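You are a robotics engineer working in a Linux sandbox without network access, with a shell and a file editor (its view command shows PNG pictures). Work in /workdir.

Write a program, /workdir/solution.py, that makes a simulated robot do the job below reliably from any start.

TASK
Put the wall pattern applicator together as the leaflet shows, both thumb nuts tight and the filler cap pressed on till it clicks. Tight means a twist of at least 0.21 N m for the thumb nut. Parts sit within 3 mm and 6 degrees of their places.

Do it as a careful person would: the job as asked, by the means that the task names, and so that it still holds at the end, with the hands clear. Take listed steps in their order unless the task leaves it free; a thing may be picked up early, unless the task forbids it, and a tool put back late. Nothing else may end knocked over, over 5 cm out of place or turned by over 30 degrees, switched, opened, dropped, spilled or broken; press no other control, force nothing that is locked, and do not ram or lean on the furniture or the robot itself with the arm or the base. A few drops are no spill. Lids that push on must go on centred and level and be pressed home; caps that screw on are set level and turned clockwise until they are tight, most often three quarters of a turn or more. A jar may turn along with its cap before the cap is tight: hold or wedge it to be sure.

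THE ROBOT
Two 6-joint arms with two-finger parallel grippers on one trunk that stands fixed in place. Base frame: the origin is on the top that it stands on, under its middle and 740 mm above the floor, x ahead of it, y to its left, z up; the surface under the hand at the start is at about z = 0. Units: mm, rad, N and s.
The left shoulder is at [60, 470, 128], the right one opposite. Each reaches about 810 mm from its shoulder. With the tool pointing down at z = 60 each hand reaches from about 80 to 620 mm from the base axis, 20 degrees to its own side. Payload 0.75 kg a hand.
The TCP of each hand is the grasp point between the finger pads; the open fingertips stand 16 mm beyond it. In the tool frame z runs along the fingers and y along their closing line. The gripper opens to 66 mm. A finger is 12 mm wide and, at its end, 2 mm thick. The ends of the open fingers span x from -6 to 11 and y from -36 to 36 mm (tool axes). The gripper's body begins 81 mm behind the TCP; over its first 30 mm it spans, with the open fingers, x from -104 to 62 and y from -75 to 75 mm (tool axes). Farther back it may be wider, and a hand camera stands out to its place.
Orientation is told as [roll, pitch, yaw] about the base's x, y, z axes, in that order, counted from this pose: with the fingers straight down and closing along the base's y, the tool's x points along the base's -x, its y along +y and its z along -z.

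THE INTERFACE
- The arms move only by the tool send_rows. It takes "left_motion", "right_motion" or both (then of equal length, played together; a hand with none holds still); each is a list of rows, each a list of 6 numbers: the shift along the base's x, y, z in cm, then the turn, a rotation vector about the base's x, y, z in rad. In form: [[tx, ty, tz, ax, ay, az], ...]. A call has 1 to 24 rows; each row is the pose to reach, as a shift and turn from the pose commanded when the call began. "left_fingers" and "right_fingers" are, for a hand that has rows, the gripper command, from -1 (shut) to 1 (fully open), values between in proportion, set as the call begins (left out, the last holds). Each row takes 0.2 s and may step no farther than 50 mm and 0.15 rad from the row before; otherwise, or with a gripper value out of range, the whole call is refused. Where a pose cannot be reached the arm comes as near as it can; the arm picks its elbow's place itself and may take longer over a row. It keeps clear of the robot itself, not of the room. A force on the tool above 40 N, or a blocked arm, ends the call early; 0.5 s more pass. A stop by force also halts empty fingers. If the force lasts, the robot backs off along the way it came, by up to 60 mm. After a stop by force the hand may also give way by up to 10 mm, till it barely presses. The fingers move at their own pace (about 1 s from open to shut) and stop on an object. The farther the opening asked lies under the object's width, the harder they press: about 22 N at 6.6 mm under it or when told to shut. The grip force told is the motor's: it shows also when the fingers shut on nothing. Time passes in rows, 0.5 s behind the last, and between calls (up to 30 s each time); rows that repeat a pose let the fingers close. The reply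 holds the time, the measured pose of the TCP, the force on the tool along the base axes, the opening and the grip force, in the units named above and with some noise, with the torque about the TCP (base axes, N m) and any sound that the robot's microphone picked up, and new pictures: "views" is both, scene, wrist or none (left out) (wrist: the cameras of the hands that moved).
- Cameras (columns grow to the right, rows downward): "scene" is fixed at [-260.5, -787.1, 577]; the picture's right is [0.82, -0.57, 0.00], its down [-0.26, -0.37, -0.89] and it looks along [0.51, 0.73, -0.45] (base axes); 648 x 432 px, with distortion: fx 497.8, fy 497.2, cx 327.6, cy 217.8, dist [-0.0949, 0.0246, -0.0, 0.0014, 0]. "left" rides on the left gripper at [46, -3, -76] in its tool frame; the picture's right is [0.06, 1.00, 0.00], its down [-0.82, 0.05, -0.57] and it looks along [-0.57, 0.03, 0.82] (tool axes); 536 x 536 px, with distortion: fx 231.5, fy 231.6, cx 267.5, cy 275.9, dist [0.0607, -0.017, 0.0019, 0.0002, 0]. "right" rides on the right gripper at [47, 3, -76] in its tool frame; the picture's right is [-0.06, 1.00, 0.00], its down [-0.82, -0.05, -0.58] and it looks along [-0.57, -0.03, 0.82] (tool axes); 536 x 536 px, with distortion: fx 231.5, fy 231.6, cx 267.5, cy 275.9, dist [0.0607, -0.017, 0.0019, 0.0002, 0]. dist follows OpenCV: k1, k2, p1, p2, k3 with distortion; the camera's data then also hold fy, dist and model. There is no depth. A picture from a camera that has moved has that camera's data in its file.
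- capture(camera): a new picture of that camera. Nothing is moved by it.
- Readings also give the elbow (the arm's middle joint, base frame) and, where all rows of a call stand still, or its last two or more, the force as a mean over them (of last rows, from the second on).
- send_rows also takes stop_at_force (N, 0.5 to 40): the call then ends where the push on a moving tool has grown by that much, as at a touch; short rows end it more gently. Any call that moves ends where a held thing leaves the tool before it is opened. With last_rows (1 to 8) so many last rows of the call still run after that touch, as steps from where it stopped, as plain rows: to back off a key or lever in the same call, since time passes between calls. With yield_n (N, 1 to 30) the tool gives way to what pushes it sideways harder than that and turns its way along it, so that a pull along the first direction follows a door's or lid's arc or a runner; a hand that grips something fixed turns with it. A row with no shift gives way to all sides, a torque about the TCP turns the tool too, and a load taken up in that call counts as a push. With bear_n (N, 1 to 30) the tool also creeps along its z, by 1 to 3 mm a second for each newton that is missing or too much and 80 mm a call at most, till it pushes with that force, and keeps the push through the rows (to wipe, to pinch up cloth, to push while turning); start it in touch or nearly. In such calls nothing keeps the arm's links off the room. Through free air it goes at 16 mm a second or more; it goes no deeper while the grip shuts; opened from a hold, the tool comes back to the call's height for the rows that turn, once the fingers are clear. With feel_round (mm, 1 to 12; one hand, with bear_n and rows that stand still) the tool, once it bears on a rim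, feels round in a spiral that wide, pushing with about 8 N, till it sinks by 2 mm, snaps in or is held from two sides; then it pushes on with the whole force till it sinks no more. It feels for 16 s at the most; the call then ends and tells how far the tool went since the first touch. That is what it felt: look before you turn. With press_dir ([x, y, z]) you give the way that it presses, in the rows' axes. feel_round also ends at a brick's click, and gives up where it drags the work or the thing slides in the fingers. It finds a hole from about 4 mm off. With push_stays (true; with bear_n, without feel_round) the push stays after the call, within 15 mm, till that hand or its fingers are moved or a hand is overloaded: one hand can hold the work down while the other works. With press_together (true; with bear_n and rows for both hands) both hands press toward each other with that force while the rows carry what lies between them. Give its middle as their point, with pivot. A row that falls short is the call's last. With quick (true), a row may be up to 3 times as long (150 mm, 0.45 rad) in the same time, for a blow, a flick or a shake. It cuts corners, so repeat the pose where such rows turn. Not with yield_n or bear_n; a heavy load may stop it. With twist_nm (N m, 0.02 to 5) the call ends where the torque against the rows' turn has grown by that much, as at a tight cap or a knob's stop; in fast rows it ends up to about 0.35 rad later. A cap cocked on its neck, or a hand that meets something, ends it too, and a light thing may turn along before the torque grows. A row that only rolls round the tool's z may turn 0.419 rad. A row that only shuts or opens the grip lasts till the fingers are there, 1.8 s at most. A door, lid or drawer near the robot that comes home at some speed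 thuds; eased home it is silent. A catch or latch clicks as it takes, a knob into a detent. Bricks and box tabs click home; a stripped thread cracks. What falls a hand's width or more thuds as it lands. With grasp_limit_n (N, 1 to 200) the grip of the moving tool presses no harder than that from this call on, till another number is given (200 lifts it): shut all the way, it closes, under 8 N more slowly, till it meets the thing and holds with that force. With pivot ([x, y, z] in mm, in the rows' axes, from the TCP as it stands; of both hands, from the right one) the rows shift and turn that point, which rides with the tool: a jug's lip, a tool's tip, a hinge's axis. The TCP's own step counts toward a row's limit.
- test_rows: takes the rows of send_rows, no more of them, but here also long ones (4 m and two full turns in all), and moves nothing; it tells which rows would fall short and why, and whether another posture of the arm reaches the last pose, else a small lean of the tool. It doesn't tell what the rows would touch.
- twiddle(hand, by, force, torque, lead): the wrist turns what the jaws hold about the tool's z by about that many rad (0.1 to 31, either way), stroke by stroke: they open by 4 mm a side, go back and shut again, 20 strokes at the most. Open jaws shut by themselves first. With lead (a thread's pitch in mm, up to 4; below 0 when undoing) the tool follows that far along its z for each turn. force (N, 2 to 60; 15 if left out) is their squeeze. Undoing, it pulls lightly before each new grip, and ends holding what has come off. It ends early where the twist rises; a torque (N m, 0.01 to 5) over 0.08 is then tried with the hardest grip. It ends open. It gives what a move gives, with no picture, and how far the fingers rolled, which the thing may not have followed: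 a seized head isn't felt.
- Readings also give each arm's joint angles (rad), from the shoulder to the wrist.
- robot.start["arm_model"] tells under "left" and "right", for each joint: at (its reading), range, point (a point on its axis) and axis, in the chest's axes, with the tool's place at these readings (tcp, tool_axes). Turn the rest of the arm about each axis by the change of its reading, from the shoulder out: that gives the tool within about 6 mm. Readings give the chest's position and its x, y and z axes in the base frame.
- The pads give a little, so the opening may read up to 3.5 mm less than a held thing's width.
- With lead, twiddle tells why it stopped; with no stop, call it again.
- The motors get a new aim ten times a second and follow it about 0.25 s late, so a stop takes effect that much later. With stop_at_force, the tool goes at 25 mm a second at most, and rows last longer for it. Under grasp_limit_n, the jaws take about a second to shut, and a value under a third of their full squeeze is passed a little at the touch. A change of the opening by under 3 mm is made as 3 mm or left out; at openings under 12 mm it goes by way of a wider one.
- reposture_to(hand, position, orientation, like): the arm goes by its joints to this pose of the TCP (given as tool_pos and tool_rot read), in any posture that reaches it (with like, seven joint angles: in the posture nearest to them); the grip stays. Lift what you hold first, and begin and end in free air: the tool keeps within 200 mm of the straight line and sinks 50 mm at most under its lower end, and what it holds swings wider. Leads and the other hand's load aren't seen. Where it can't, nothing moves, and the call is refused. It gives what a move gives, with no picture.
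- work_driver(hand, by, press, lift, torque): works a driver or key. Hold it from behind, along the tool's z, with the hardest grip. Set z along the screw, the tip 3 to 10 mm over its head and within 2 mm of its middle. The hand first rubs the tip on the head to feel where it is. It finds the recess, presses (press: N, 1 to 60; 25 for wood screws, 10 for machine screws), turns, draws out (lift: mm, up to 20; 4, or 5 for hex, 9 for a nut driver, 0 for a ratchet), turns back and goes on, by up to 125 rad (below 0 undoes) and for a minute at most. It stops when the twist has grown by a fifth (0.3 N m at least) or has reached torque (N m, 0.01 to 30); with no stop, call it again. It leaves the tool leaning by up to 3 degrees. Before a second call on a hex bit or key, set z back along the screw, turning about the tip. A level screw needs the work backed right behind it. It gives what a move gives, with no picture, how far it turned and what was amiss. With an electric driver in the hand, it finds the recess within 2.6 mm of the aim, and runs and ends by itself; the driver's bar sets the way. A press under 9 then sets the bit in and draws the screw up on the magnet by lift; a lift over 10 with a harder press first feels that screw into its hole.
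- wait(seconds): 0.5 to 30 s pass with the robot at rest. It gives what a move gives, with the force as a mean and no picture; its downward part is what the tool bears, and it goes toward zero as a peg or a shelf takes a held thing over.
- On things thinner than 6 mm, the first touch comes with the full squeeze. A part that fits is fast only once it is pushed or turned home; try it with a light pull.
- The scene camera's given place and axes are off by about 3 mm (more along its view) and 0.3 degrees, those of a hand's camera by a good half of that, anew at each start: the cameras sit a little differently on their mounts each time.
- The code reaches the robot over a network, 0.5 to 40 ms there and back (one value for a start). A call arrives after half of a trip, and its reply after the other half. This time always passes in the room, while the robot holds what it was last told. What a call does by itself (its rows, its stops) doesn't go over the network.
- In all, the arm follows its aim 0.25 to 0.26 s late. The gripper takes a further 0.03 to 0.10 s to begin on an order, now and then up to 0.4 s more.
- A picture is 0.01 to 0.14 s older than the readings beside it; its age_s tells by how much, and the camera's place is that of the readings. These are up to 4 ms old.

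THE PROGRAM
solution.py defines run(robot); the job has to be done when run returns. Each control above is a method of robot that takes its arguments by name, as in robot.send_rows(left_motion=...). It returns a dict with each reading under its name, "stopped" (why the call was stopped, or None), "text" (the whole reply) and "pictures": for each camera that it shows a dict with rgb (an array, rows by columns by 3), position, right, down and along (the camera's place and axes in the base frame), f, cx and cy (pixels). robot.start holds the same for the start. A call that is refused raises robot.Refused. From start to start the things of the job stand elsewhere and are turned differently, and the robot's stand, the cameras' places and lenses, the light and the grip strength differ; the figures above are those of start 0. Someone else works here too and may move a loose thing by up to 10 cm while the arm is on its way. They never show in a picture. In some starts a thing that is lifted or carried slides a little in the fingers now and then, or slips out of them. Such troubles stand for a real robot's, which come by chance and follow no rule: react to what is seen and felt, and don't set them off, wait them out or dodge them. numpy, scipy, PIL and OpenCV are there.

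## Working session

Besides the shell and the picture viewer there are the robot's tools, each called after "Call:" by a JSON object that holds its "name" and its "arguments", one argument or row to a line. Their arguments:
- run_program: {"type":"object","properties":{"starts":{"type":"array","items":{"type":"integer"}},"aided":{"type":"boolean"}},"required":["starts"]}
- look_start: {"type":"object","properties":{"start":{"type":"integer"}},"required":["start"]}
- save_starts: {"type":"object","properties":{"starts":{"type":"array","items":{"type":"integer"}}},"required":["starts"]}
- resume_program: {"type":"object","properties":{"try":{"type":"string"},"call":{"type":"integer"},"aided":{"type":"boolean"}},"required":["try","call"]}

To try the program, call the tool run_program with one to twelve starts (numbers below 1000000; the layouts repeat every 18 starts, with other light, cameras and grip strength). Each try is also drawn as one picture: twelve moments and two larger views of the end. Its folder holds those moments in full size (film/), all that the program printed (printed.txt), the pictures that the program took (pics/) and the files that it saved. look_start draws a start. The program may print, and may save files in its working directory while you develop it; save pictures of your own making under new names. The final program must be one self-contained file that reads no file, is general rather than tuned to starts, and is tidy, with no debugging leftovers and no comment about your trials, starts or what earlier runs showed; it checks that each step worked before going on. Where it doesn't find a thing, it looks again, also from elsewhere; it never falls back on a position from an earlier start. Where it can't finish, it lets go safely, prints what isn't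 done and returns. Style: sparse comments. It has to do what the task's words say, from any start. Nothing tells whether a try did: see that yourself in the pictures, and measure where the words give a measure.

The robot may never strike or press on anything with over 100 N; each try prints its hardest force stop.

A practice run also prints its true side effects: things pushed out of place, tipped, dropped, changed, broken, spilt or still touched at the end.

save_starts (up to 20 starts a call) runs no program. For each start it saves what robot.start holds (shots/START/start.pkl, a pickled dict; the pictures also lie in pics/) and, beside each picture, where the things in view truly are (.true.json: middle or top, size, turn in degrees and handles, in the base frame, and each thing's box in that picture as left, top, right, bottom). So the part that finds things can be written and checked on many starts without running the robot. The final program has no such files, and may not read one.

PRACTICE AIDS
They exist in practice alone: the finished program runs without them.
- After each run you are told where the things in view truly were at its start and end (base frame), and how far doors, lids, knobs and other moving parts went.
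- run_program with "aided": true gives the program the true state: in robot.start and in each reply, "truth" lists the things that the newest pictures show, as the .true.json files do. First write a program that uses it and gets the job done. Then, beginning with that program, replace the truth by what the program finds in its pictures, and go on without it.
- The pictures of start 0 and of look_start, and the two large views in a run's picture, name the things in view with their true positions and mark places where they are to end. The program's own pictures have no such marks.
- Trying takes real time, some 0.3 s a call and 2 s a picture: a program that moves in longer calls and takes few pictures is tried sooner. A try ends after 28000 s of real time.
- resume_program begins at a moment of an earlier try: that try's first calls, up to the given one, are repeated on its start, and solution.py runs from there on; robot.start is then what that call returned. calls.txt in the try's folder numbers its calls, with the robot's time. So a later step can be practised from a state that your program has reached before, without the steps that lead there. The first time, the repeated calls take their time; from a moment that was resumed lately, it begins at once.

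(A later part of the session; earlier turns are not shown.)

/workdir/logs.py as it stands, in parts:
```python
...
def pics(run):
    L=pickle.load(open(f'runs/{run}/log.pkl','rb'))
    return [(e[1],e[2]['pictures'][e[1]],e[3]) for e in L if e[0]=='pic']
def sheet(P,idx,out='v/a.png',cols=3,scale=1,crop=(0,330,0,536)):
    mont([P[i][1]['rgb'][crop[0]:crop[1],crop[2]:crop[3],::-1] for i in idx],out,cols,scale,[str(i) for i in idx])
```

```bash
cd /workdir && ls -la && cat base0.py
```

```text
total 608
drwxr-xr-x  7 agent agent   4096 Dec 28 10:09 .
drwxr-xr-x 22 root  root    4096 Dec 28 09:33 ..
-rw-r--r--  1 agent agent   3392 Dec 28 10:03 base0.py
-rw-r--r--  1 agent agent   1822 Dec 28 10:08 cal.py
-rw-r--r--  1 agent agent 150000 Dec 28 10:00 cal_005_start1.pkl
-rw-r--r--  1 agent agent 150000 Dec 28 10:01 cal_005_start12.pkl
-rw-r--r--  1 agent agent 150000 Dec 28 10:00 cal_005_start9.pkl
-rw-r--r--  1 agent agent  15976 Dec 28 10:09 cam_004_start0.pkl
-rw-r--r--  1 agent agent  16948 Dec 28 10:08 cam_006_start0.pkl
-rw-r--r--  1 agent agent  16948 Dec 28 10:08 cam_006_start13.pkl
-rw-r--r--  1 agent agent   7079 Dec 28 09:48 eng.py
-rw-r--r--  1 agent agent    374 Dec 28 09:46 logs.py
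-rw-r--r--  1 agent agent   2074 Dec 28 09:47 m0.py
-rw-r--r--  1 agent agent   5143 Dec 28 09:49 m1.pkl
-rw-r--r--  1 agent agent   1752 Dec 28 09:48 m1.py
-rw-r--r--  1 agent agent   2914 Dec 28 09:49 m2.py
-rw-r--r--  1 agent agent   1860 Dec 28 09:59 m3.py
-rw-r--r--  1 agent agent   1574 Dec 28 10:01 m4.py
-rw-r--r--  1 agent agent   1061 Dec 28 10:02 m5.py
-rw-r--r--  1 agent agent    608 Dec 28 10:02 m6.py
-rw-r--r--  1 agent agent    896 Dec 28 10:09 m7.py
-rw-r--r--  1 agent agent   1692 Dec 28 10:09 m8.py
-rw-r--r--  1 agent agent    803 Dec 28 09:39 mont.py
drwxr-xr-x  2 agent agent   4096 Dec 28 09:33 pics
drwxr-xr-x 10 agent agent   4096 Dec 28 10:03 runs
drwxr-xr-x 20 agent agent   4096 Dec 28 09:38 shots
-rw-r--r--  1 agent agent   5380 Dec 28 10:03 solution.py
drwxr-xr-x  3 agent agent   4096 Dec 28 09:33 start0
drwxr-xr-x  2 agent agent   4096 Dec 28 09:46 v
import numpy as np, pickle, json, cv2
from scipy.spatial.transform import Rotation as Rot
np.set_printoptions(precision=2,suppress=True,linewidth=170)
R0=np.diag([-1.,1,-1])
def rpy(r,p,y): return Rot.from_euler('xyz',[r,p,y]).as_matrix()@R0
def rx(a): c,s=np.cos(a),np.sin(a); return np.array([[1,0,0],[0,c,-s],[0,s,c]])
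def ry(a): c,s=np.cos(a),np.sin(a); return np.array([[c,0,s],[0,1,0],[-s,0,c]])
def rz(a): c,s=np.cos(a),np.sin(a); return np.array([[c,-s,0],[s,c,0],[0,0,1]])
SH={'left':np.array([60,470,128.]),'right':np.array([60,-470,128.])}
SG={'left':-1,'right':1}
def fk(h,q,full=False):
    R=rz(SG[h]*q[0]);P=[SH[h]];Ax=[np.array([0,0,SG[h]*1.])]
    P.append(SH[h]);Ax.append(R[:,1]);R=R@ry(q[1]);p=SH[h]+R@[59.5,0,300]
    P.append(p);Ax.append(R[:,1]);R=R@ry(q[2]);p=p+R@[0,0,300]
    P.append(p);Ax.append(R[:,2]*SG[h]);R=R@rz(SG[h]*q[3])
    P.append(p);Ax.append(R[:,1]);R=R@ry(q[4])
    P.append(p);Ax.append(R[:,2]*SG[h]);R=R@rz(SG[h]*q[5])
    p=p+R[:,2]*199.8
    return (p,R,np.array(P),np.array(Ax)) if full else (p,R)
def ik(h,p,R):
    w=p-R[:,2]*199.8-SH[h];a=np.arctan2(w[1],w[0]);d=np.linalg.norm(w);L=np.hypot(59.5,300);o=np.arctan2(59.5,300)
    if d>603: return None
    e=np.arccos((d*d-L*L-9e4)/(600*L))
    q1=np.arctan2(np.hypot(w[0],w[1]),w[2])-np.arctan2(300*np.sin(e),L+300*np.cos(e))-o;q2=e+o
    M=(rz(a)@ry(q1+q2)).T@R
    q4=np.arccos(M[2,2]);q3=np.arctan2(M[1,2],M[0,2]);q5=np.arctan2(M[2,1],-M[2,0])
    q=np.array([a*SG[h],q1,q2,q3*SG[h],q4,q5*SG[h]])
    if q1>1.2 or q4>2.17 or abs(q5)>3.0 or abs(q3)>3 or q2>3.08: return None
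    return q
class A:
    def __init__(s,robot):
        s.r=robot; s.last=robot.start; s.log=[]
        s.cmd={h:s.pose(h) for h in('left','right')}
    def pose(s,h):
        return np.array(s.last[h+'_tool_pos'],float),rpy(*s.last[h+'_tool_rot'])
    def q(s,h): return np.delete(s.last[h+'_joint angles'],2)
    def go(s,h,p,R,f=None,step=30,astep=0.12,hold=1,**kw):
        p0,Ra=s.cmd[h]; p=np.array(p,float)
        if ik(h,p,R) is None:
            print('unreachable',h,p); return None
        rv=Rot.from_matrix(R@Ra.T).as_rotvec()
        n=int(max(1,np.ceil(np.linalg.norm(p-p0)/step),np.ceil(np.linalg.norm(rv)/astep)))
        if n+hold>24:
            s.go(h,(p+p0)/2,Rot.from_rotvec(rv/2).as_matrix()@Ra,f,step,astep,0)
            return s.go(h,p,R,f,step,astep,hold,**kw)
        rows=[list((p-p0)/10*k/n)+list(rv*k/n) for k in list(range(1,n+1))+[n]*hold]
        a={h+'_motion':rows}
        if f is not None:a[h+'_fingers']=f
        s.last=s.r.send_rows(**a,**kw); s.cmd[h]=(p,R)
        s.log.append(('go',h,(p,R),s.last))
        q,Q=s.pose(h)
        if 0:print(h,'t',s.last['t'],'cmd',p.round(1),'err',(q-p).round(1),np.degrees(Rot.from_matrix(Q@R.T).as_rotvec()).round(1),'dq',1000*(s.q(h)-ik(h,p,R)).round(4),'F',s.last[h+'_contact_force'],'w',s.last[h+'_gripper_width'],s.last['stopped'])
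        return s.last
    def snap(s,c):
        r=s.r.capture(camera=c); s.log.append(('pic',c,r,s.last)); return r
    def look(s,h,t,dist,yaw,tilt,roll=0,v=-0.3):
        R=rz(yaw)@rx(roll)@ry(-tilt)@R0
        d=np.array([-.574,0,.818])+v*np.array([-.818,0,-.574]);d/=np.linalg.norm(d)
        p=np.array(t)-R@(np.array([46.5,0,-76])+d*dist)
        if p[2]<t[2]+30: print('low',p); return
        if s.go(h,p,R) is not None: s.snap(h)
    def save(s): pickle.dump(s.log,open('log.pkl','wb'))
```

```bash
cd /workdir && cat eng.py && cat m3.py && cat cal.py && cat logs.py mont.py
```

```text
from base0 import *
from logs import *
from scipy.optimize import least_squares
def T(R=None,p=(0,0,0)):
    M=np.eye(4)
    if R is not None:M[:3,:3]=R
    M[:3,3]=p;return M
def inv(M): return T(M[:3,:3].T,-M[:3,:3].T@M[:3,3])
def ap(M,X): return np.asarray(X,float)@M[:3,:3].T+M[:3,3]
def ex(d): return T(cv2.Rodrigues(np.asarray(d[3:],float))[0],d[:3])
def lg(M): return np.r_[M[:3,3],Rot.from_matrix(M[:3,:3]).as_rotvec()]
class View:
    def __init__(s,c):
        s.c=c;s.T=T(np.array([c['right'],c['down'],c['along']]).T,c['position'])
        u,_,v=np.linalg.svd(s.T[:3,:3]);s.T[:3,:3]=u@v
        s.rgb=c['rgb'];s.im=cv2.GaussianBlur(s.rgb.astype('f4'),(0,0),.6)
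        s.fing=cv2.dilate(cv2.morphologyEx(((s.im.max(2)<62)&(np.arange(536)[:,None]>210)).astype('u1'),cv2.MORPH_OPEN,np.ones((9,9))),np.ones((9,9)))>0
    def px(s,Y):
        c=s.c;k1,k2,p1,p2,_=c['dist'];z=np.maximum(Y[...,2],1e-3);x=np.clip(Y[...,0]/z,-1.6,1.6);y=np.clip(Y[...,1]/z,-1.6,1.6);r=x*x+y*y;k=1+r*(k1+k2*r)
        return np.stack([c['f']*(x*k+2*p1*x*y+p2*(r+2*x*x))+c['cx'],c['fy']*(y*k+p1*(r+2*y*y)+2*p2*x*y)+c['cy']],-1)
    def ray(s,uv):
        c=s.c;K=np.array([[c['f'],0,c['cx']],[0,c['fy'],c['cy']],[0,0,1]])
        q=cv2.undistortPointsIter(np.array(uv,float).reshape(-1,1,2),K,np.array(c['dist']),None,None,(3,30,1e-9))[:,0]
        return np.c_[q,np.ones(len(q))]
class Model:
    def __init__(s): s.P=[];s.D=[];s.S=[];s.C=[]
    def line(s,a,b,n):
        a=np.array(a,float);b=np.array(b,float);t=((np.arange(n)+.5)/n*.84+.08)[:,None]
        s.P.append(a+t*(b-a));s.D.append(np.tile((b-a)/np.linalg.norm(b-a),(n,1)))
    def loop(s,V,n):
        for i in range(len(V)): s.line(V[i],V[(i+1)%len(V)],n[i%len(n)])
    def rect(s,x0,x1,y0,y1,z,n): s.loop([(x0,y0,z),(x1,y0,z),(x1,y1,z),(x0,y1,z)],n)
    def solid(s,lo,hi): s.S.append((np.r_[np.eye(3),-np.eye(3)],np.r_[np.maximum(lo,hi),-np.minimum(lo,hi)]))
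    def box(s,lo,hi,n):
        s.solid(lo,hi)
        for z in (lo[2],hi[2]): s.rect(lo[0],hi[0],lo[1],hi[1],z,n[:2])
        for x in (lo[0],hi[0]):
            for y in (lo[1],hi[1]): s.line((x,y,lo[2]),(x,y,hi[2]),n[2])
    def circle(s,c,r,n,ax=2):
        a=np.arange(n)*2*np.pi/n;E=np.roll(np.eye(3),-ax-1,0)
        s.P.append(c+r*np.c_[np.cos(a),np.sin(a)]@E[:2]);s.D.append(np.c_[-np.sin(a),np.cos(a)]@E[:2])
    def cyl(s,c,r,h,n,ax=2):
        E=np.roll(np.eye(3),-ax-1,0);c=np.array(c,float);s.C.append((c,E[2],r,h,n))
        a=np.arange(16)*np.pi/8;N=np.r_[np.c_[np.cos(a),np.sin(a)]@E[:2],[E[2],-E[2]]]
        s.S.append((N,N@c+np.r_[[r*.98]*16,h,0]))
    def samples(s,eye):
        P=list(s.P);D=list(s.D)
        for c,a,r,h,n in s.C:
            if not n: continue
            e=eye-c;e=e-a*(e@a);d=np.linalg.norm(e);e/=d;k=min(r/d,1)
            for g in(-1,1):
                P.append(c+r*(k*e+g*np.sqrt(1-k*k)*np.cross(a,e))+a*h*((np.arange(n)+.5)/n*.8+.1)[:,None]);D.append(np.tile(a,(n,1)))
        return np.concatenate(P),np.concatenate(D)
    def hidden(s,eye,P,m=.15):
        h=np.zeros(len(P),bool);V=P-eye
        for N,o in s.S:
            a=V@N.T;b=o-m-N@eye
            with np.errstate(all='ignore'): t=b/a
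            h|=np.where(a<0,t,0).max(1)<np.where(a>=0,t,1).min(1).clip(None,1)
        return h
def visible(v,m,M):
    eye=inv(M)[:3,3];P,D=m.samples(eye);Y=ap(M,P);uv=v.px(Y);t=v.px(ap(M,P+.1*D))-uv;t/=np.linalg.norm(t,axis=1)[:,None]+1e-12
    ok=(Y[:,2]>10)&(uv>4).all(1)&(uv<531).all(1)&~m.hidden(eye,P)
    i=np.clip(uv,0,535).astype(int);ok&=~v.fing[i[:,1],i[:,0]]
    return ok,uv,t
def profile(v,uv,t,r,st=.5):
    n=np.c_[-t[:,1],t[:,0]];s=np.arange(-r-st,r+1.5*st,st);g=0
    for k in(-1,0,1):
        g=g+cv2.remap(v.im,(uv[:,None]+k*t[:,None]+n[:,None]*s[:,None]).astype('f4'),None,cv2.INTER_CUBIC,borderMode=cv2.BORDER_REPLICATE)/3
    return n,s[1:-1],np.linalg.norm(g[:,2:]-g[:,:-2],axis=2)/(2*st)
def match(v,m,M,r):
    ok,uv,t=visible(v,m,M);i=np.flatnonzero(ok)
    if not len(i): return i,np.zeros((0,2)),np.zeros((0,2)),np.zeros(0)
    n,s,g=profile(v,uv[i],t[i],r+1)
    pk=(g[:,1:-1]>=g[:,2:])&(g[:,1:-1]>g[:,:-2]);sc=pk*np.minimum(g[:,1:-1],25)*np.exp(-.5*(s[1:-1]/(r*.6))**2)
    k=sc.argmax(1)+1;j=np.arange(len(i));a,b,c=g[j,k-1],g[j,k],g[j,k+1]
    o=s[k]+.25*(a-c)/np.minimum(a-2*b+c,-1e-6);good=(sc.max(1)>0)&(b>5)
    return i[good],(uv[i]+n*o[:,None])[good],n[good],np.minimum(b[good]/20,1)
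def resid(v,m,M,mt):
    i,q,n,w=mt;P,_=m.samples(inv(M)[:3,3]);return ((v.px(ap(M,P[i]))-q)*n).sum(1)*w
def coarse(v,m,M,R=30):
    ok,uv,t=visible(v,m,M);uv=uv[ok];t=t[ok]
    im=cv2.GaussianBlur(v.im,(0,0),1);gx=cv2.Sobel(im,-1,1,0)/8;gy=cv2.Sobel(im,-1,0,1)/8
    G=np.array([np.minimum(np.linalg.norm(gx*np.cos(a)+gy*np.sin(a),axis=2),15)-.7*np.minimum(np.linalg.norm(-gx*np.sin(a)+gy*np.cos(a),axis=2),15) for a in np.arange(8)*np.pi/8])*~v.fing
    b=np.round(np.arctan2(t[:,0],-t[:,1])/np.pi*8).astype(int)%8
    P,_=m.samples(inv(M)[:3,3]);Y=ap(M,P[ok]);best=(-1e9,)
    J=[(v.px(ap(ex(np.eye(6)[3+k]*1e-4),Y))-uv)/1e-4 for k in range(3)]
    for az in np.arange(-.06,.061,.01):
        for ax in np.arange(-.08,.081,.006):
            ay=np.arange(-.08,.081,.006)
            q=(uv+az*J[2]+ax*J[0]+ay[:,None,None]*J[1]+.5).astype(int).clip(0,535)
            s=G[b,q[...,1],q[...,0]].mean(1)
            if s.max()>best[0]: best=(s.max(),ax,ay[s.argmax()],az)
    return ex(np.r_[0,0,0,best[1:]])@M
def fitpose(v,m,M,rs=(6,4,3,2,2),sig=(8,.05)):
    M0=M
    for r in rs:
        mt=match(v,m,M,r)
        s=least_squares(lambda d:np.r_[resid(v,m,ex(d)@M,mt),lg(ex(d)@M@inv(M0))/np.repeat(sig,3)],np.zeros(6),loss='cauchy',f_scale=r/4,x_scale=[1,1,1,.01,.01,.01]);M=ex(s.x)@M
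    return M
def draw(v,m,M,sc=2,crop=None):
    ok,uv,t=visible(v,m,M);im=cv2.resize(v.rgb[:,:,::-1],None,fx=sc,fy=sc,interpolation=cv2.INTER_CUBIC)
    for q in uv[ok]: cv2.circle(im,tuple(np.round(((q+.5)*sc-.5)*16).astype(int)),14,(0,0,255),-1,cv2.LINE_AA,4)
    if crop:
        c=(np.median(uv[ok],0)*sc).astype(int).clip(crop,536*sc-crop);return im[c[1]-crop:c[1]+crop,c[0]-crop:c[0]+crop]
    return im[:int(330*sc)]
def bundle(vs,Ms,build,g,free,rs=(3,2,2),prior=None,extra=None):
    g=dict(g)
    for r in rs:
        m=build(g);mts=[match(v,m,M,r) for v,M in zip(vs,Ms)]
        for it in range(3):
            m=build(g);ms=[build({**g,k:g[k]+.01}) for k in free];nf=len(free);N=nf+6*len(vs);H=np.eye(N)*1e-2;b=np.zeros(N);al=[]
            for j,(v,M,mt) in enumerate(zip(vs,Ms,mts)):
                r0=resid(v,m,M,mt);J=np.c_[np.array([(resid(v,x,M,mt)-r0)/.01 for x in ms]).T,np.array([(resid(v,m,ex(np.eye(6)[k]*1e-5)@M,mt)-r0)/1e-5 for k in range(6)]).T]
                w=1/(1+(r0/.4)**2);ix=np.r_[:nf,nf+6*j:nf+6*j+6];H[np.ix_(ix,ix)]+=J.T@(J*w[:,None]);b[ix]-=J.T@(w*r0);al+=list(r0)
            d=np.linalg.solve(H,b)
            for k,x in zip(free,d): g[k]+=x
            Ms=[ex(d[nf+6*j:nf+6*j+6])@M for j,M in enumerate(Ms)]
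    C=np.sqrt(np.diag(np.linalg.inv(H)))*.4
    print('med',np.median(np.abs(al)),' '.join(f'{k}={g[k]:.2f}({c:.2f})' for k,c in zip(free,C)))
    return g,Ms
from eng import *
import sys
def frame():
    m=Model();H=54
    for s in(-1,1):
        m.solid((-88,s*96,6),(140,s*118,H))
        m.line((-88,s*118,H),(140,s*118,H),60);m.line((-88,s*96,H),(83,s*96,H),50);m.line((-88,s*96,H),(-88,s*118,H),8)
        for x in(-88,140): m.line((x,s*118,26),(x,s*118,H),8)
        for p in(-52,0,52): m.rect(p-10.4,p+10.4,s*107-7.4,s*107+7.4,H,(8,6))
        m.line((84,s*96,H),(84,s*107,H),5);m.line((88,s*96,H),(88,s*107,H),5);m.line((84,s*107,H),(88,s*107,H),2)
        m.cyl((-26,s*107,H),2.75,35,0);m.cyl((26,s*107,H),2.75,28,0)
    m.solid((96,-96,6),(140,96,H));m.line((96,-96,H),(96,96,H),50);m.line((140,-118,H),(140,118,H),60)
    m.solid((-88,-96,6),(-83,96,40));m.line((-88,-96,40),(-88,96,40),40);m.line((-83,-96,40),(-83,96,40),40)
    m.cyl((120,-50,H),10,8,4);m.circle((120,-50,62),10,24);m.circle((120,-50,62),6.5,24)
    return m
def score(v,m,M):
    mt=match(v,m,M,2);r=resid(v,m,M,mt)/mt[3];return (np.abs(r)<.6).sum()/max(1,visible(v,m,M)[0].sum()),(np.abs(r)<.6).sum()
if __name__=='__main__':
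  run=sys.argv[1];F=T(None,eval(sys.argv[2]));m=frame();out=[]
  L=pickle.load(open(f'runs/{run}/log.pkl','rb'));E={};prev=None
  for k,e in enumerate(L):
    if e[0]!='pic': continue
    h=e[1];v=View(e[2]['pictures'][h]);best=(0,)
    for C in ([T(E[h][0]@v.T[:3,:3],v.T[:3,3]+E[h][1])] if h in E else [])+[v.T,v.T@ex([0,0,0,.05,0,0]),v.T@ex([0,0,0,-.05,0,0])]:
        M=fitpose(v,m,coarse(v,m,inv(C)@F),(6,4,3,2,1.5));s=score(v,m,M)
        if s[0]>best[0]: best=(s[0],s[1],M)
        if s[0]>.7: break
    C=F@inv(best[2])
    if best[0]>.65: E[h]=(C[:3,:3]@v.T[:3,:3].T,C[:3,3]-v.T[:3,3])
    out.append(dict(h=h,C=C,V=v.T,s=best[:2],last={a:b for a,b in e[3].items() if a.startswith(h) or a=='t'},cmd=L[k-1][2]))
  pickle.dump(out,open(f'cal_{run}.pkl','wb'));print(np.array([o['s'][0] for o in out]))
from eng import *
from m3 import frame,score
def calib(run,Fp,idx,h):
    P=pics(run);m=frame();F=T(None,Fp);D=[]
    for i in idx:
        v=View(P[i][1]);best=(0,)
        for C in [v.T,v.T@ex([0,0,0,.05,0,0]),v.T@ex([0,0,0,-.05,0,0]),v.T@ex([0,0,0,0,.05,0]),v.T@ex([0,0,0,0,-.05,0])]:
            M=fitpose(v,m,coarse(v,m,inv(C)@F),(6,4,3,2,1.5));s=score(v,m,M)
            if s[0]>best[0]: best=(s[0],s[1],M)
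            if s[0]>.75: break
        M=best[2];mt=match(v,m,M,1.5);r0=resid(v,m,M,mt);J=np.array([(resid(v,m,ex(np.eye(6)[k]*1e-5)@M,mt)-r0)/1e-5 for k in range(6)]).T
        H=J.T@J/.25/4;Cv=np.linalg.inv(H)+np.diag([.2**2]*3+[.0005**2]*3)
        if best[0]>.7:D.append((v.T,F@inv(M),np.linalg.cholesky(np.linalg.inv(Cv)).T))
    mt=ex(np.mean([lg(inv(T(*fk(h,np.delete(p[2][h+'_joint angles'],2))[::-1]))@View(p[1]).T) for p in P if p[0]==h],0))
    def qq(V): t=V@inv(mt);return ik(h,t[:3,3],t[:3,:3])
    def tool(x,q): return T(None,x[6:9])@T(*fk(h,q+x[:6])[::-1])
    def pred(x,V): return tool(x,qq(V))@mt@ex(x[9:15])
    s=least_squares(lambda x:np.r_[np.concatenate([L@lg(inv(C)@pred(x,V)) for V,C,L in D]),x/np.r_[[.05]*6,[5]*3,[1.5]*3,[.003]*3]],np.zeros(15))
    print(h,len(D),s.x[:6]*1e3,s.x[6:12],s.x[12:]*1e3,s.fun.std())
    return {i:(pred(s.x,View(p[1]).T),tool(s.x,qq(View(p[1]).T))) for i,p in enumerate(P) if p[0]==h},s.x
if __name__=='__main__':
    for run in('006_start0','006_start13'):
        a,xl=calib(run,(315,80,2),range(12),'left');b,xr=calib(run,(315,80,2),range(18,30),'right');pickle.dump(({**a,**b},xl,xr),open(f'cam_{run}.pkl','wb'))
    a,xl=calib('004_start0',(315,80,2),[0,1,2,3,4,5,6,7,8,9,10,11,12,13,14,15,16,19,20,21,24],'left');b,xr=calib('004_start0',(315,80,2),[25,26,27,28,29,30,47],'right');pickle.dump(({**a,**b},xl,xr),open(f'cam_004_start0.pkl','wb'))
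import pickle,cv2,numpy as np
from mont import mont
def pics(run):
    L=pickle.load(open(f'runs/{run}/log.pkl','rb'))
    return [(e[1],e[2]['pictures'][e[1]],e[3]) for e in L if e[0]=='pic']
def sheet(P,idx,out='v/a.png',cols=3,scale=1,crop=(0,330,0,536)):
    mont([P[i][1]['rgb'][crop[0]:crop[1],crop[2]:crop[3],::-1] for i in idx],out,cols,scale,[str(i) for i in idx])
import sys,cv2,numpy as np
def mont(files,out,cols=3,scale=1.0,labels=None):
    ims=[cv2.imread(f) if isinstance(f,str) else f for f in files]
    h=max(i.shape[0] for i in ims); w=max(i.shape[1] for i in ims)
    rows=(len(ims)+cols-1)//cols
    M=np.zeros((rows*h,cols*w,3),np.uint8)
    for k,i in enumerate(ims):
        i=i.copy()
        lab=labels[k] if labels else (files[k][-28:] if isinstance(files[k],str) else str(k))
        cv2.putText(i,lab,(3,14),0,0.45,(0,255,255),1)
        M[(k//cols)*h:(k//cols)*h+i.shape[0],(k%cols)*w:(k%cols)*w+i.shape[1]]=i
    if scale!=1: M=cv2.resize(M,None,fx=scale,fy=scale,interpolation=cv2.INTER_AREA if scale<1 else cv2.INTER_CUBIC)
    cv2.imwrite(out,M)
if __name__=='__main__':
    mont(sys.argv[4:],sys.argv[1],int(sys.argv[2]),float(sys.argv[3]))
```

```bash
cd /workdir && cat m2.py m8.py m7.py && cat solution.py | sed -n 50,120p && ls start0/pics runs v
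```

```text
from eng import *
import sys
P=pics('004_start0')
idx,gf,MF=pickle.load(open('m1.pkl','rb'))
def camT(i):
    v=View(P[i][1])
    if i in idx and i not in(26,30): C=T(None,(2,80,2))@inv(MF[idx.index(i)])
    elif i>24: C=T(Rot.from_rotvec(np.radians([-3,-1.3,2.7])).as_matrix()@v.T[:3,:3],v.T[:3,3]+[3,-2,-4])
    else: C=T(Rot.from_rotvec(np.radians([-.5,1.1,0])).as_matrix()@v.T[:3,:3],v.T[:3,3]+[0,1,1])
    return v,C
def job(items,build,G,free,crop,rs=(3,2,2),sig=(4,.03)):
    vs=[];Ms=[];m=build(G)
    for i,W in items:
        v,C=camT(i);vs.append(v);Ms.append(fitpose(v,m,coarse(v,m,inv(C)@W),(4,3,2),sig))
    g,Ms=bundle(vs,Ms,build,G,free,rs)
    return [cv2.resize(draw(v,build(g),M,4 if crop<200 else 2,crop),(380,380)) for v,M in zip(vs,Ms)],g,vs,Ms
def W(x,y,z,yaw=0): return T(rz(np.radians(yaw)),(x,y,z))
def block(g):
    globals().update(g);m=Model()
    V=[(-a,0),(a,0),(a,h),(c,h),(s,hc),(s,hs),(-s,hs),(-s,hc),(-c,h),(-a,h)]
    for y in(-b,b): m.loop([(x,y,z) for x,z in V],(10,12,2,3,5,5,5,3,2,12))
    for x,z in V: m.line((x,-b,z),(x,b,z),8)
    m.solid((-a,-b,0),(a,b,hs))
    for k in(-1,1): m.solid((k*a,-b,0),(k*s,b,hc));m.solid((k*a,-b,0),(k*c,b,h))
    return m
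def bar(g):
    globals().update(g);m=Model();m.box((-l,-w,0),(l,w,h),(50,8,4));m.circle((h1,0,h),r1,20);m.circle((h2,0,h),r2,20);return m
def wiper(g):
    globals().update(g);m=Model();m.solid((-t,-l,0),(t,l,hb));m.box((-w,-gl,g0),(w,gl,h),(4,50,4))
    for x in(-t,t): m.line((x,-l,hb),(x,-gl,hb),15);m.line((x,l,hb),(x,gl,hb),15)
    for y in(-l,l): m.line((0,y,12),(0,y,hb),8)
    m.box((-sw,-sl,-z0),(sw,sl,sh),(8,50,4));return m
def roller(g):
    globals().update(g);m=Model();m.cyl((0,-l,0),r,2*l,40,1)
    for k in(-1,1):
        m.circle((0,k*l,0),r,40,1);m.cyl((0,l if k>0 else -cl,0),cr,cl-l,8,1);m.cyl((0,cl if k>0 else -al,0),ar,al-cl,8,1);m.circle((0,k*al,0),ar,12,1);m.circle((0,k*cl,0),cr-1,16,1)
    return m
if __name__=='__main__':
    ims=[]
    A_,B_,C_=W(219,-264,0,138),W(384,-97,0,-26),W(549,-219,0,-2)
    ims+=job([(36,A_),(37,A_),(38,A_),(39,A_),(28,B_),(29,B_),(31,B_),(32,B_),(33,B_),(45,C_)],block,dict(a=10,b=7,h=26,c=7.3,s=4.3,hc=22,hs=12),'b h c s hc hs'.split(),160)[0][:6]
    K1=W(299,-157,0,-75)
    ims+=job([(i,K1) for i in(0,25,26,27,34,35)],bar,dict(l=68,w=10,h=10,h1=-24,h2=28,r1=3.3,r2=3.3),'w h h1 h2 r1 r2'.split(),260,(5,3,2))[0][2:]
    K1=W(436,-403,0,160)
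    ims+=job([(i,K1) for i in(40,43,44,47)],bar,dict(l=68,w=10,h=10,h1=-26,h2=26,r1=3.3,r2=3.3),'w h h1 h2 r1 r2'.split(),260,(7,5,3,2))[0][1:3]
    ims+=job([(i,W(461,-210,5)) for i in(25,31,40,41,42)],wiper,dict(t=1,l=106,hb=35,w=6,gl=65,g0=33,h=45,sw=13,sl=112,z0=5,sh=10),'t hb w gl g0 sw sl z0 sh'.split(),400,(8,6,4,3,2))[0]
    ims+=job([(i,W(351,375,40)) for i in(2,3,21,22,23,24)],roller,dict(l=75,r=25,cl=97,cr=9,al=116,ar=4),'l cl cr al ar'.split(),400,(8,6,4,3,2))[0][3:]
    mont(ims,'v/a.png',5)
from eng import *
G=dict(ax=7,ay=2,az=16.5,bx=15,by=21,cx=-3,cy=0,dx=-26,dy=6)
def fing(g,w):
    m=Model()
    for s in(-1,1):
        A=(g['ax'],s*(w/2+g['ay']),g['az']);B=(g['bx'],s*(w/2+g['by']),-25);Cc=(g['cx'],s*(w/2+g['cy']),g['az']);D=(g['dx'],s*(w/2+g['dy']),-45)
        m.line(A,B,30);m.line(Cc,D,40);m.line((g['ax'],s*(w/2+g['cy']),g['az']),Cc,10)
    return m
items=[];Ms=[]
def add(c,d,h,k):
    v=View(c);v.fing[:]=False;items.append((v,d[h+'_gripper_width'],k))
    if k==len(Ms): Ms.append(inv(v.T)@T(rpy(*d[h+'_tool_rot']),d[h+'_tool_pos']))
for k,run in enumerate(('006_start0','006_start13')):
    P=pics(run)
    for i in(37,38,39,40): add(P[i][1],P[i][2],'right',k)
for st in range(1,18):
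  for h in('right','left'):
    d=pickle.load(open(f'shots/{st}/start.pkl','rb'));add(d['pictures'][h],d,h,len(Ms))
free=list(G);n=len(G);x=np.r_[list(G.values()),np.zeros(6*len(Ms))]
MM=lambda x,k:Ms[k]@ex(x[n+6*k:n+6*k+6])
for r in(10,8,5,3,2,2):
    g=dict(zip(free,x));mts=[match(v,fing(g,w),MM(x,k),r) for v,w,k in items]
    for it in range(3):
        H=np.diag(np.r_[[.01]*n,np.tile([.5]*3+[1e5]*3,len(Ms))]*.3);b=-H@(x-np.r_[list(G.values()),np.zeros(6*len(Ms))]);al=[]
        for (v,w,k),mt in zip(items,mts):
            ix=np.r_[:n,n+6*k:n+6*k+6];f=lambda x:resid(v,fing(dict(zip(free,x)),w),MM(x,k),mt);r0=f(x)
            J=np.array([(f(x+1e-5*(np.arange(len(x))==j))-r0)/1e-5 for j in ix]).T;wt=.2/(1+(r0/r*4)**2);H[np.ix_(ix,ix)]+=J.T@(J*wt[:,None]);b[ix]-=J.T@(wt*r0);al+=list(r0)
        x=x+np.linalg.solve(H,b)
print({k:round(float(a),2) for k,a in zip(free,x)},np.median(np.abs(al)));d=x[n:].reshape(-1,6)*[1,1,1,1e3,1e3,1e3];print(-d[:6],d.std(0),d.mean(0))
from eng import *
run='006_start0';P=pics(run);C,xl,xr=pickle.load(open(f'cam_{run}.pkl','rb'));ims=[]
for i,ax,off in((43,0,-40),(45,1,20),(48,0,40),(49,1,10)):
    v=View(P[i][1]);tl=T(None,xl[6:9])@T(*fk('left',np.delete(P[i][2]['left_joint angles'],2)+xl[:6])[::-1])
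    a,z=np.meshgrid(np.arange(-120,120,.5),np.arange(-190,30,.5));X=np.zeros(a.shape+(3,));X[...,ax]=a;X[...,2]=z;X[...,1-ax]=off
    uv=v.px(ap(inv(C[i][0])@tl,X)).astype('f4');im=cv2.remap((255*(v.rgb[:,:,::-1]/255)**.5).astype('u1'),uv,None,cv2.INTER_CUBIC)
    im=cv2.resize(im,None,fx=1.6,fy=1.6)
    for k in range(-120,120,20): cv2.line(im,(int((k+120)*3.2),0),(int((k+120)*3.2),704),(0,0,255) if k==0 else (200,200,0))
    for k in range(-180,30,20): cv2.line(im,(0,int((k+190)*3.2)),(768,int((k+190)*3.2)),(0,0,255) if k==0 else (200,200,0))
    ims.append(im);print(ap(inv(tl),C[i][0][:3,3]))
mont(ims,'v/a.png',2)
        s.log.append(('go',h,(p,R),s.last))
        q,Q=s.pose(h)
        if 0:print(h,'t',s.last['t'],'cmd',p.round(1),'err',(q-p).round(1),np.degrees(Rot.from_matrix(Q@R.T).as_rotvec()).round(1),'dq',1000*(s.q(h)-ik(h,p,R)).round(4),'F',s.last[h+'_contact_force'],'w',s.last[h+'_gripper_width'],s.last['stopped'])
        return s.last
    def snap(s,c):
        r=s.r.capture(camera=c); s.log.append(('pic',c,r,s.last)); return r
    def look(s,h,t,dist,yaw,tilt,roll=0,v=-0.3):
        R=rz(yaw)@rx(roll)@ry(-tilt)@R0
        d=np.array([-.574,0,.818])+v*np.array([-.818,0,-.574]);d/=np.linalg.norm(d)
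        p=np.array(t)-R@(np.array([46.5,0,-76])+d*dist)
        if p[2]<t[2]+30: print('low',p); return
        if s.go(h,p,R) is not None: s.snap(h)
    def save(s): pickle.dump(s.log,open('log.pkl','wb'))
def run(robot):
    a=A(robot);rng=np.random.default_rng(5)
    F=[np.array(t['centre'])+[-72,0,0] for t in robot.start['truth'] if t['name']=='applicator frame'][0]
    Wp=[np.array(t['centre']) for t in robot.start['truth'] if t['name']=='paint wiper'][0]
    a.go('right',(300,-420,300),rpy(0,0,0.3))
    for h in('left','right'):
        n=0;sg=1 if h=='left' else -1
        while n<12:
            p=np.array([rng.uniform(180,430),F[1]+sg*rng.uniform(-110,230),rng.uniform(135,200)])
            d=F-p;yaw=np.arctan2(d[1],d[0])+rng.normal()*.5
            if np.hypot(*d[:2])<120: yaw=rng.uniform(-2,2)
            R=rz(yaw)@rx(rng.normal()*.15)@ry(-rng.uniform(-.25,.5))@R0
            q=ik(h,p,R)
            if q is None or q[2]<.5 or q[4]<.6 or abs(q[5]-a.q(h)[5])>2.2 or abs(q[5])>2.6: continue
            c=p+R@[46,0,-76];e=R.T@(F-c);e/=np.linalg.norm(e)
            if e@[-.3,0,.954]<.9: continue
            a.go(h,p,R);a.snap(h);n+=1
        if h=='left':
            for p,o in[((243,285,100),(0,-.2,0)),((333,285,100),(0,-.2,0)),((400,285,110),(0,-.2,0)),((333,465,100),(0,-.2,0)),((351,300,110),(0,0,-1.57)),((351,230,110),(0,-.4,1.57))]:
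                a.go(h,p,rpy(*o));a.snap(h)
            a.go(h,(250,sg*420,300),rpy(0,0,0))
    for d,o in[((-40,0,130),(0,0,0)),((-30,80,60),(0,-.3,0)),((-30,-80,60),(0,-.3,0)),((0,-130,60),(0,-.3,1.57)),((0,-30,90),(0,0,1.57)),((0,80,80),(0,0,1.57)),((-20,-100,70),(0,-.3,.8))]:
        if a.go('right',Wp+d,rpy(*o)): a.snap('right')
    a.go('right',(250,-330,150),rpy(0,0.3,0))
    for f in(1,.5,0,-.5,-1,1):
        a.go('right',(250,-330,150),rpy(0,0.3,0),f,hold=8);a.snap('right')
    a.go('right',(220,-230,230),rpy(0,-.9,1.57))
    a.go('left',(250,200,250),rpy(0,0,0))
    for y in(0,-.8,-1.57,-2.4,-3.1):
        a.go('left',(220,-20,220),rpy(0,0,y));a.snap('right')
    a.go('right',(220,-170,170),rpy(0,-.9,1.57))
    for y in(-3.1,-1.57,0):
        a.go('left',(220,-20,220),rpy(0,0,y));a.snap('right')
    a.save()
runs:
002_start1
003_start0
004_start0
005_start1
005_start12
005_start9
006_start0
006_start13

start0/pics:
000_left.json
000_left.png
000_right.json
000_right.png
000_scene.json
000_scene.png

v:
a.png
b.png
c.png
d.png
```

View /workdir/start0/pics/000_scene.png

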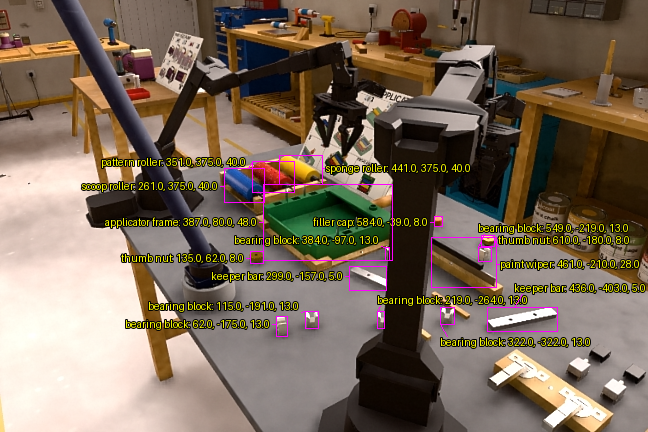

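```bash
cd /workdir && python3 -c "
from logs import *
P=pics('006_start0');sheet(P,range(30,36),'v/a.png',3,1,(0,400,0,536))
P=pics('006_start13');sheet(P,range(30,36),'v/b.png',3,1,(0,400,0,536))
"
```

```text
(no output)
```

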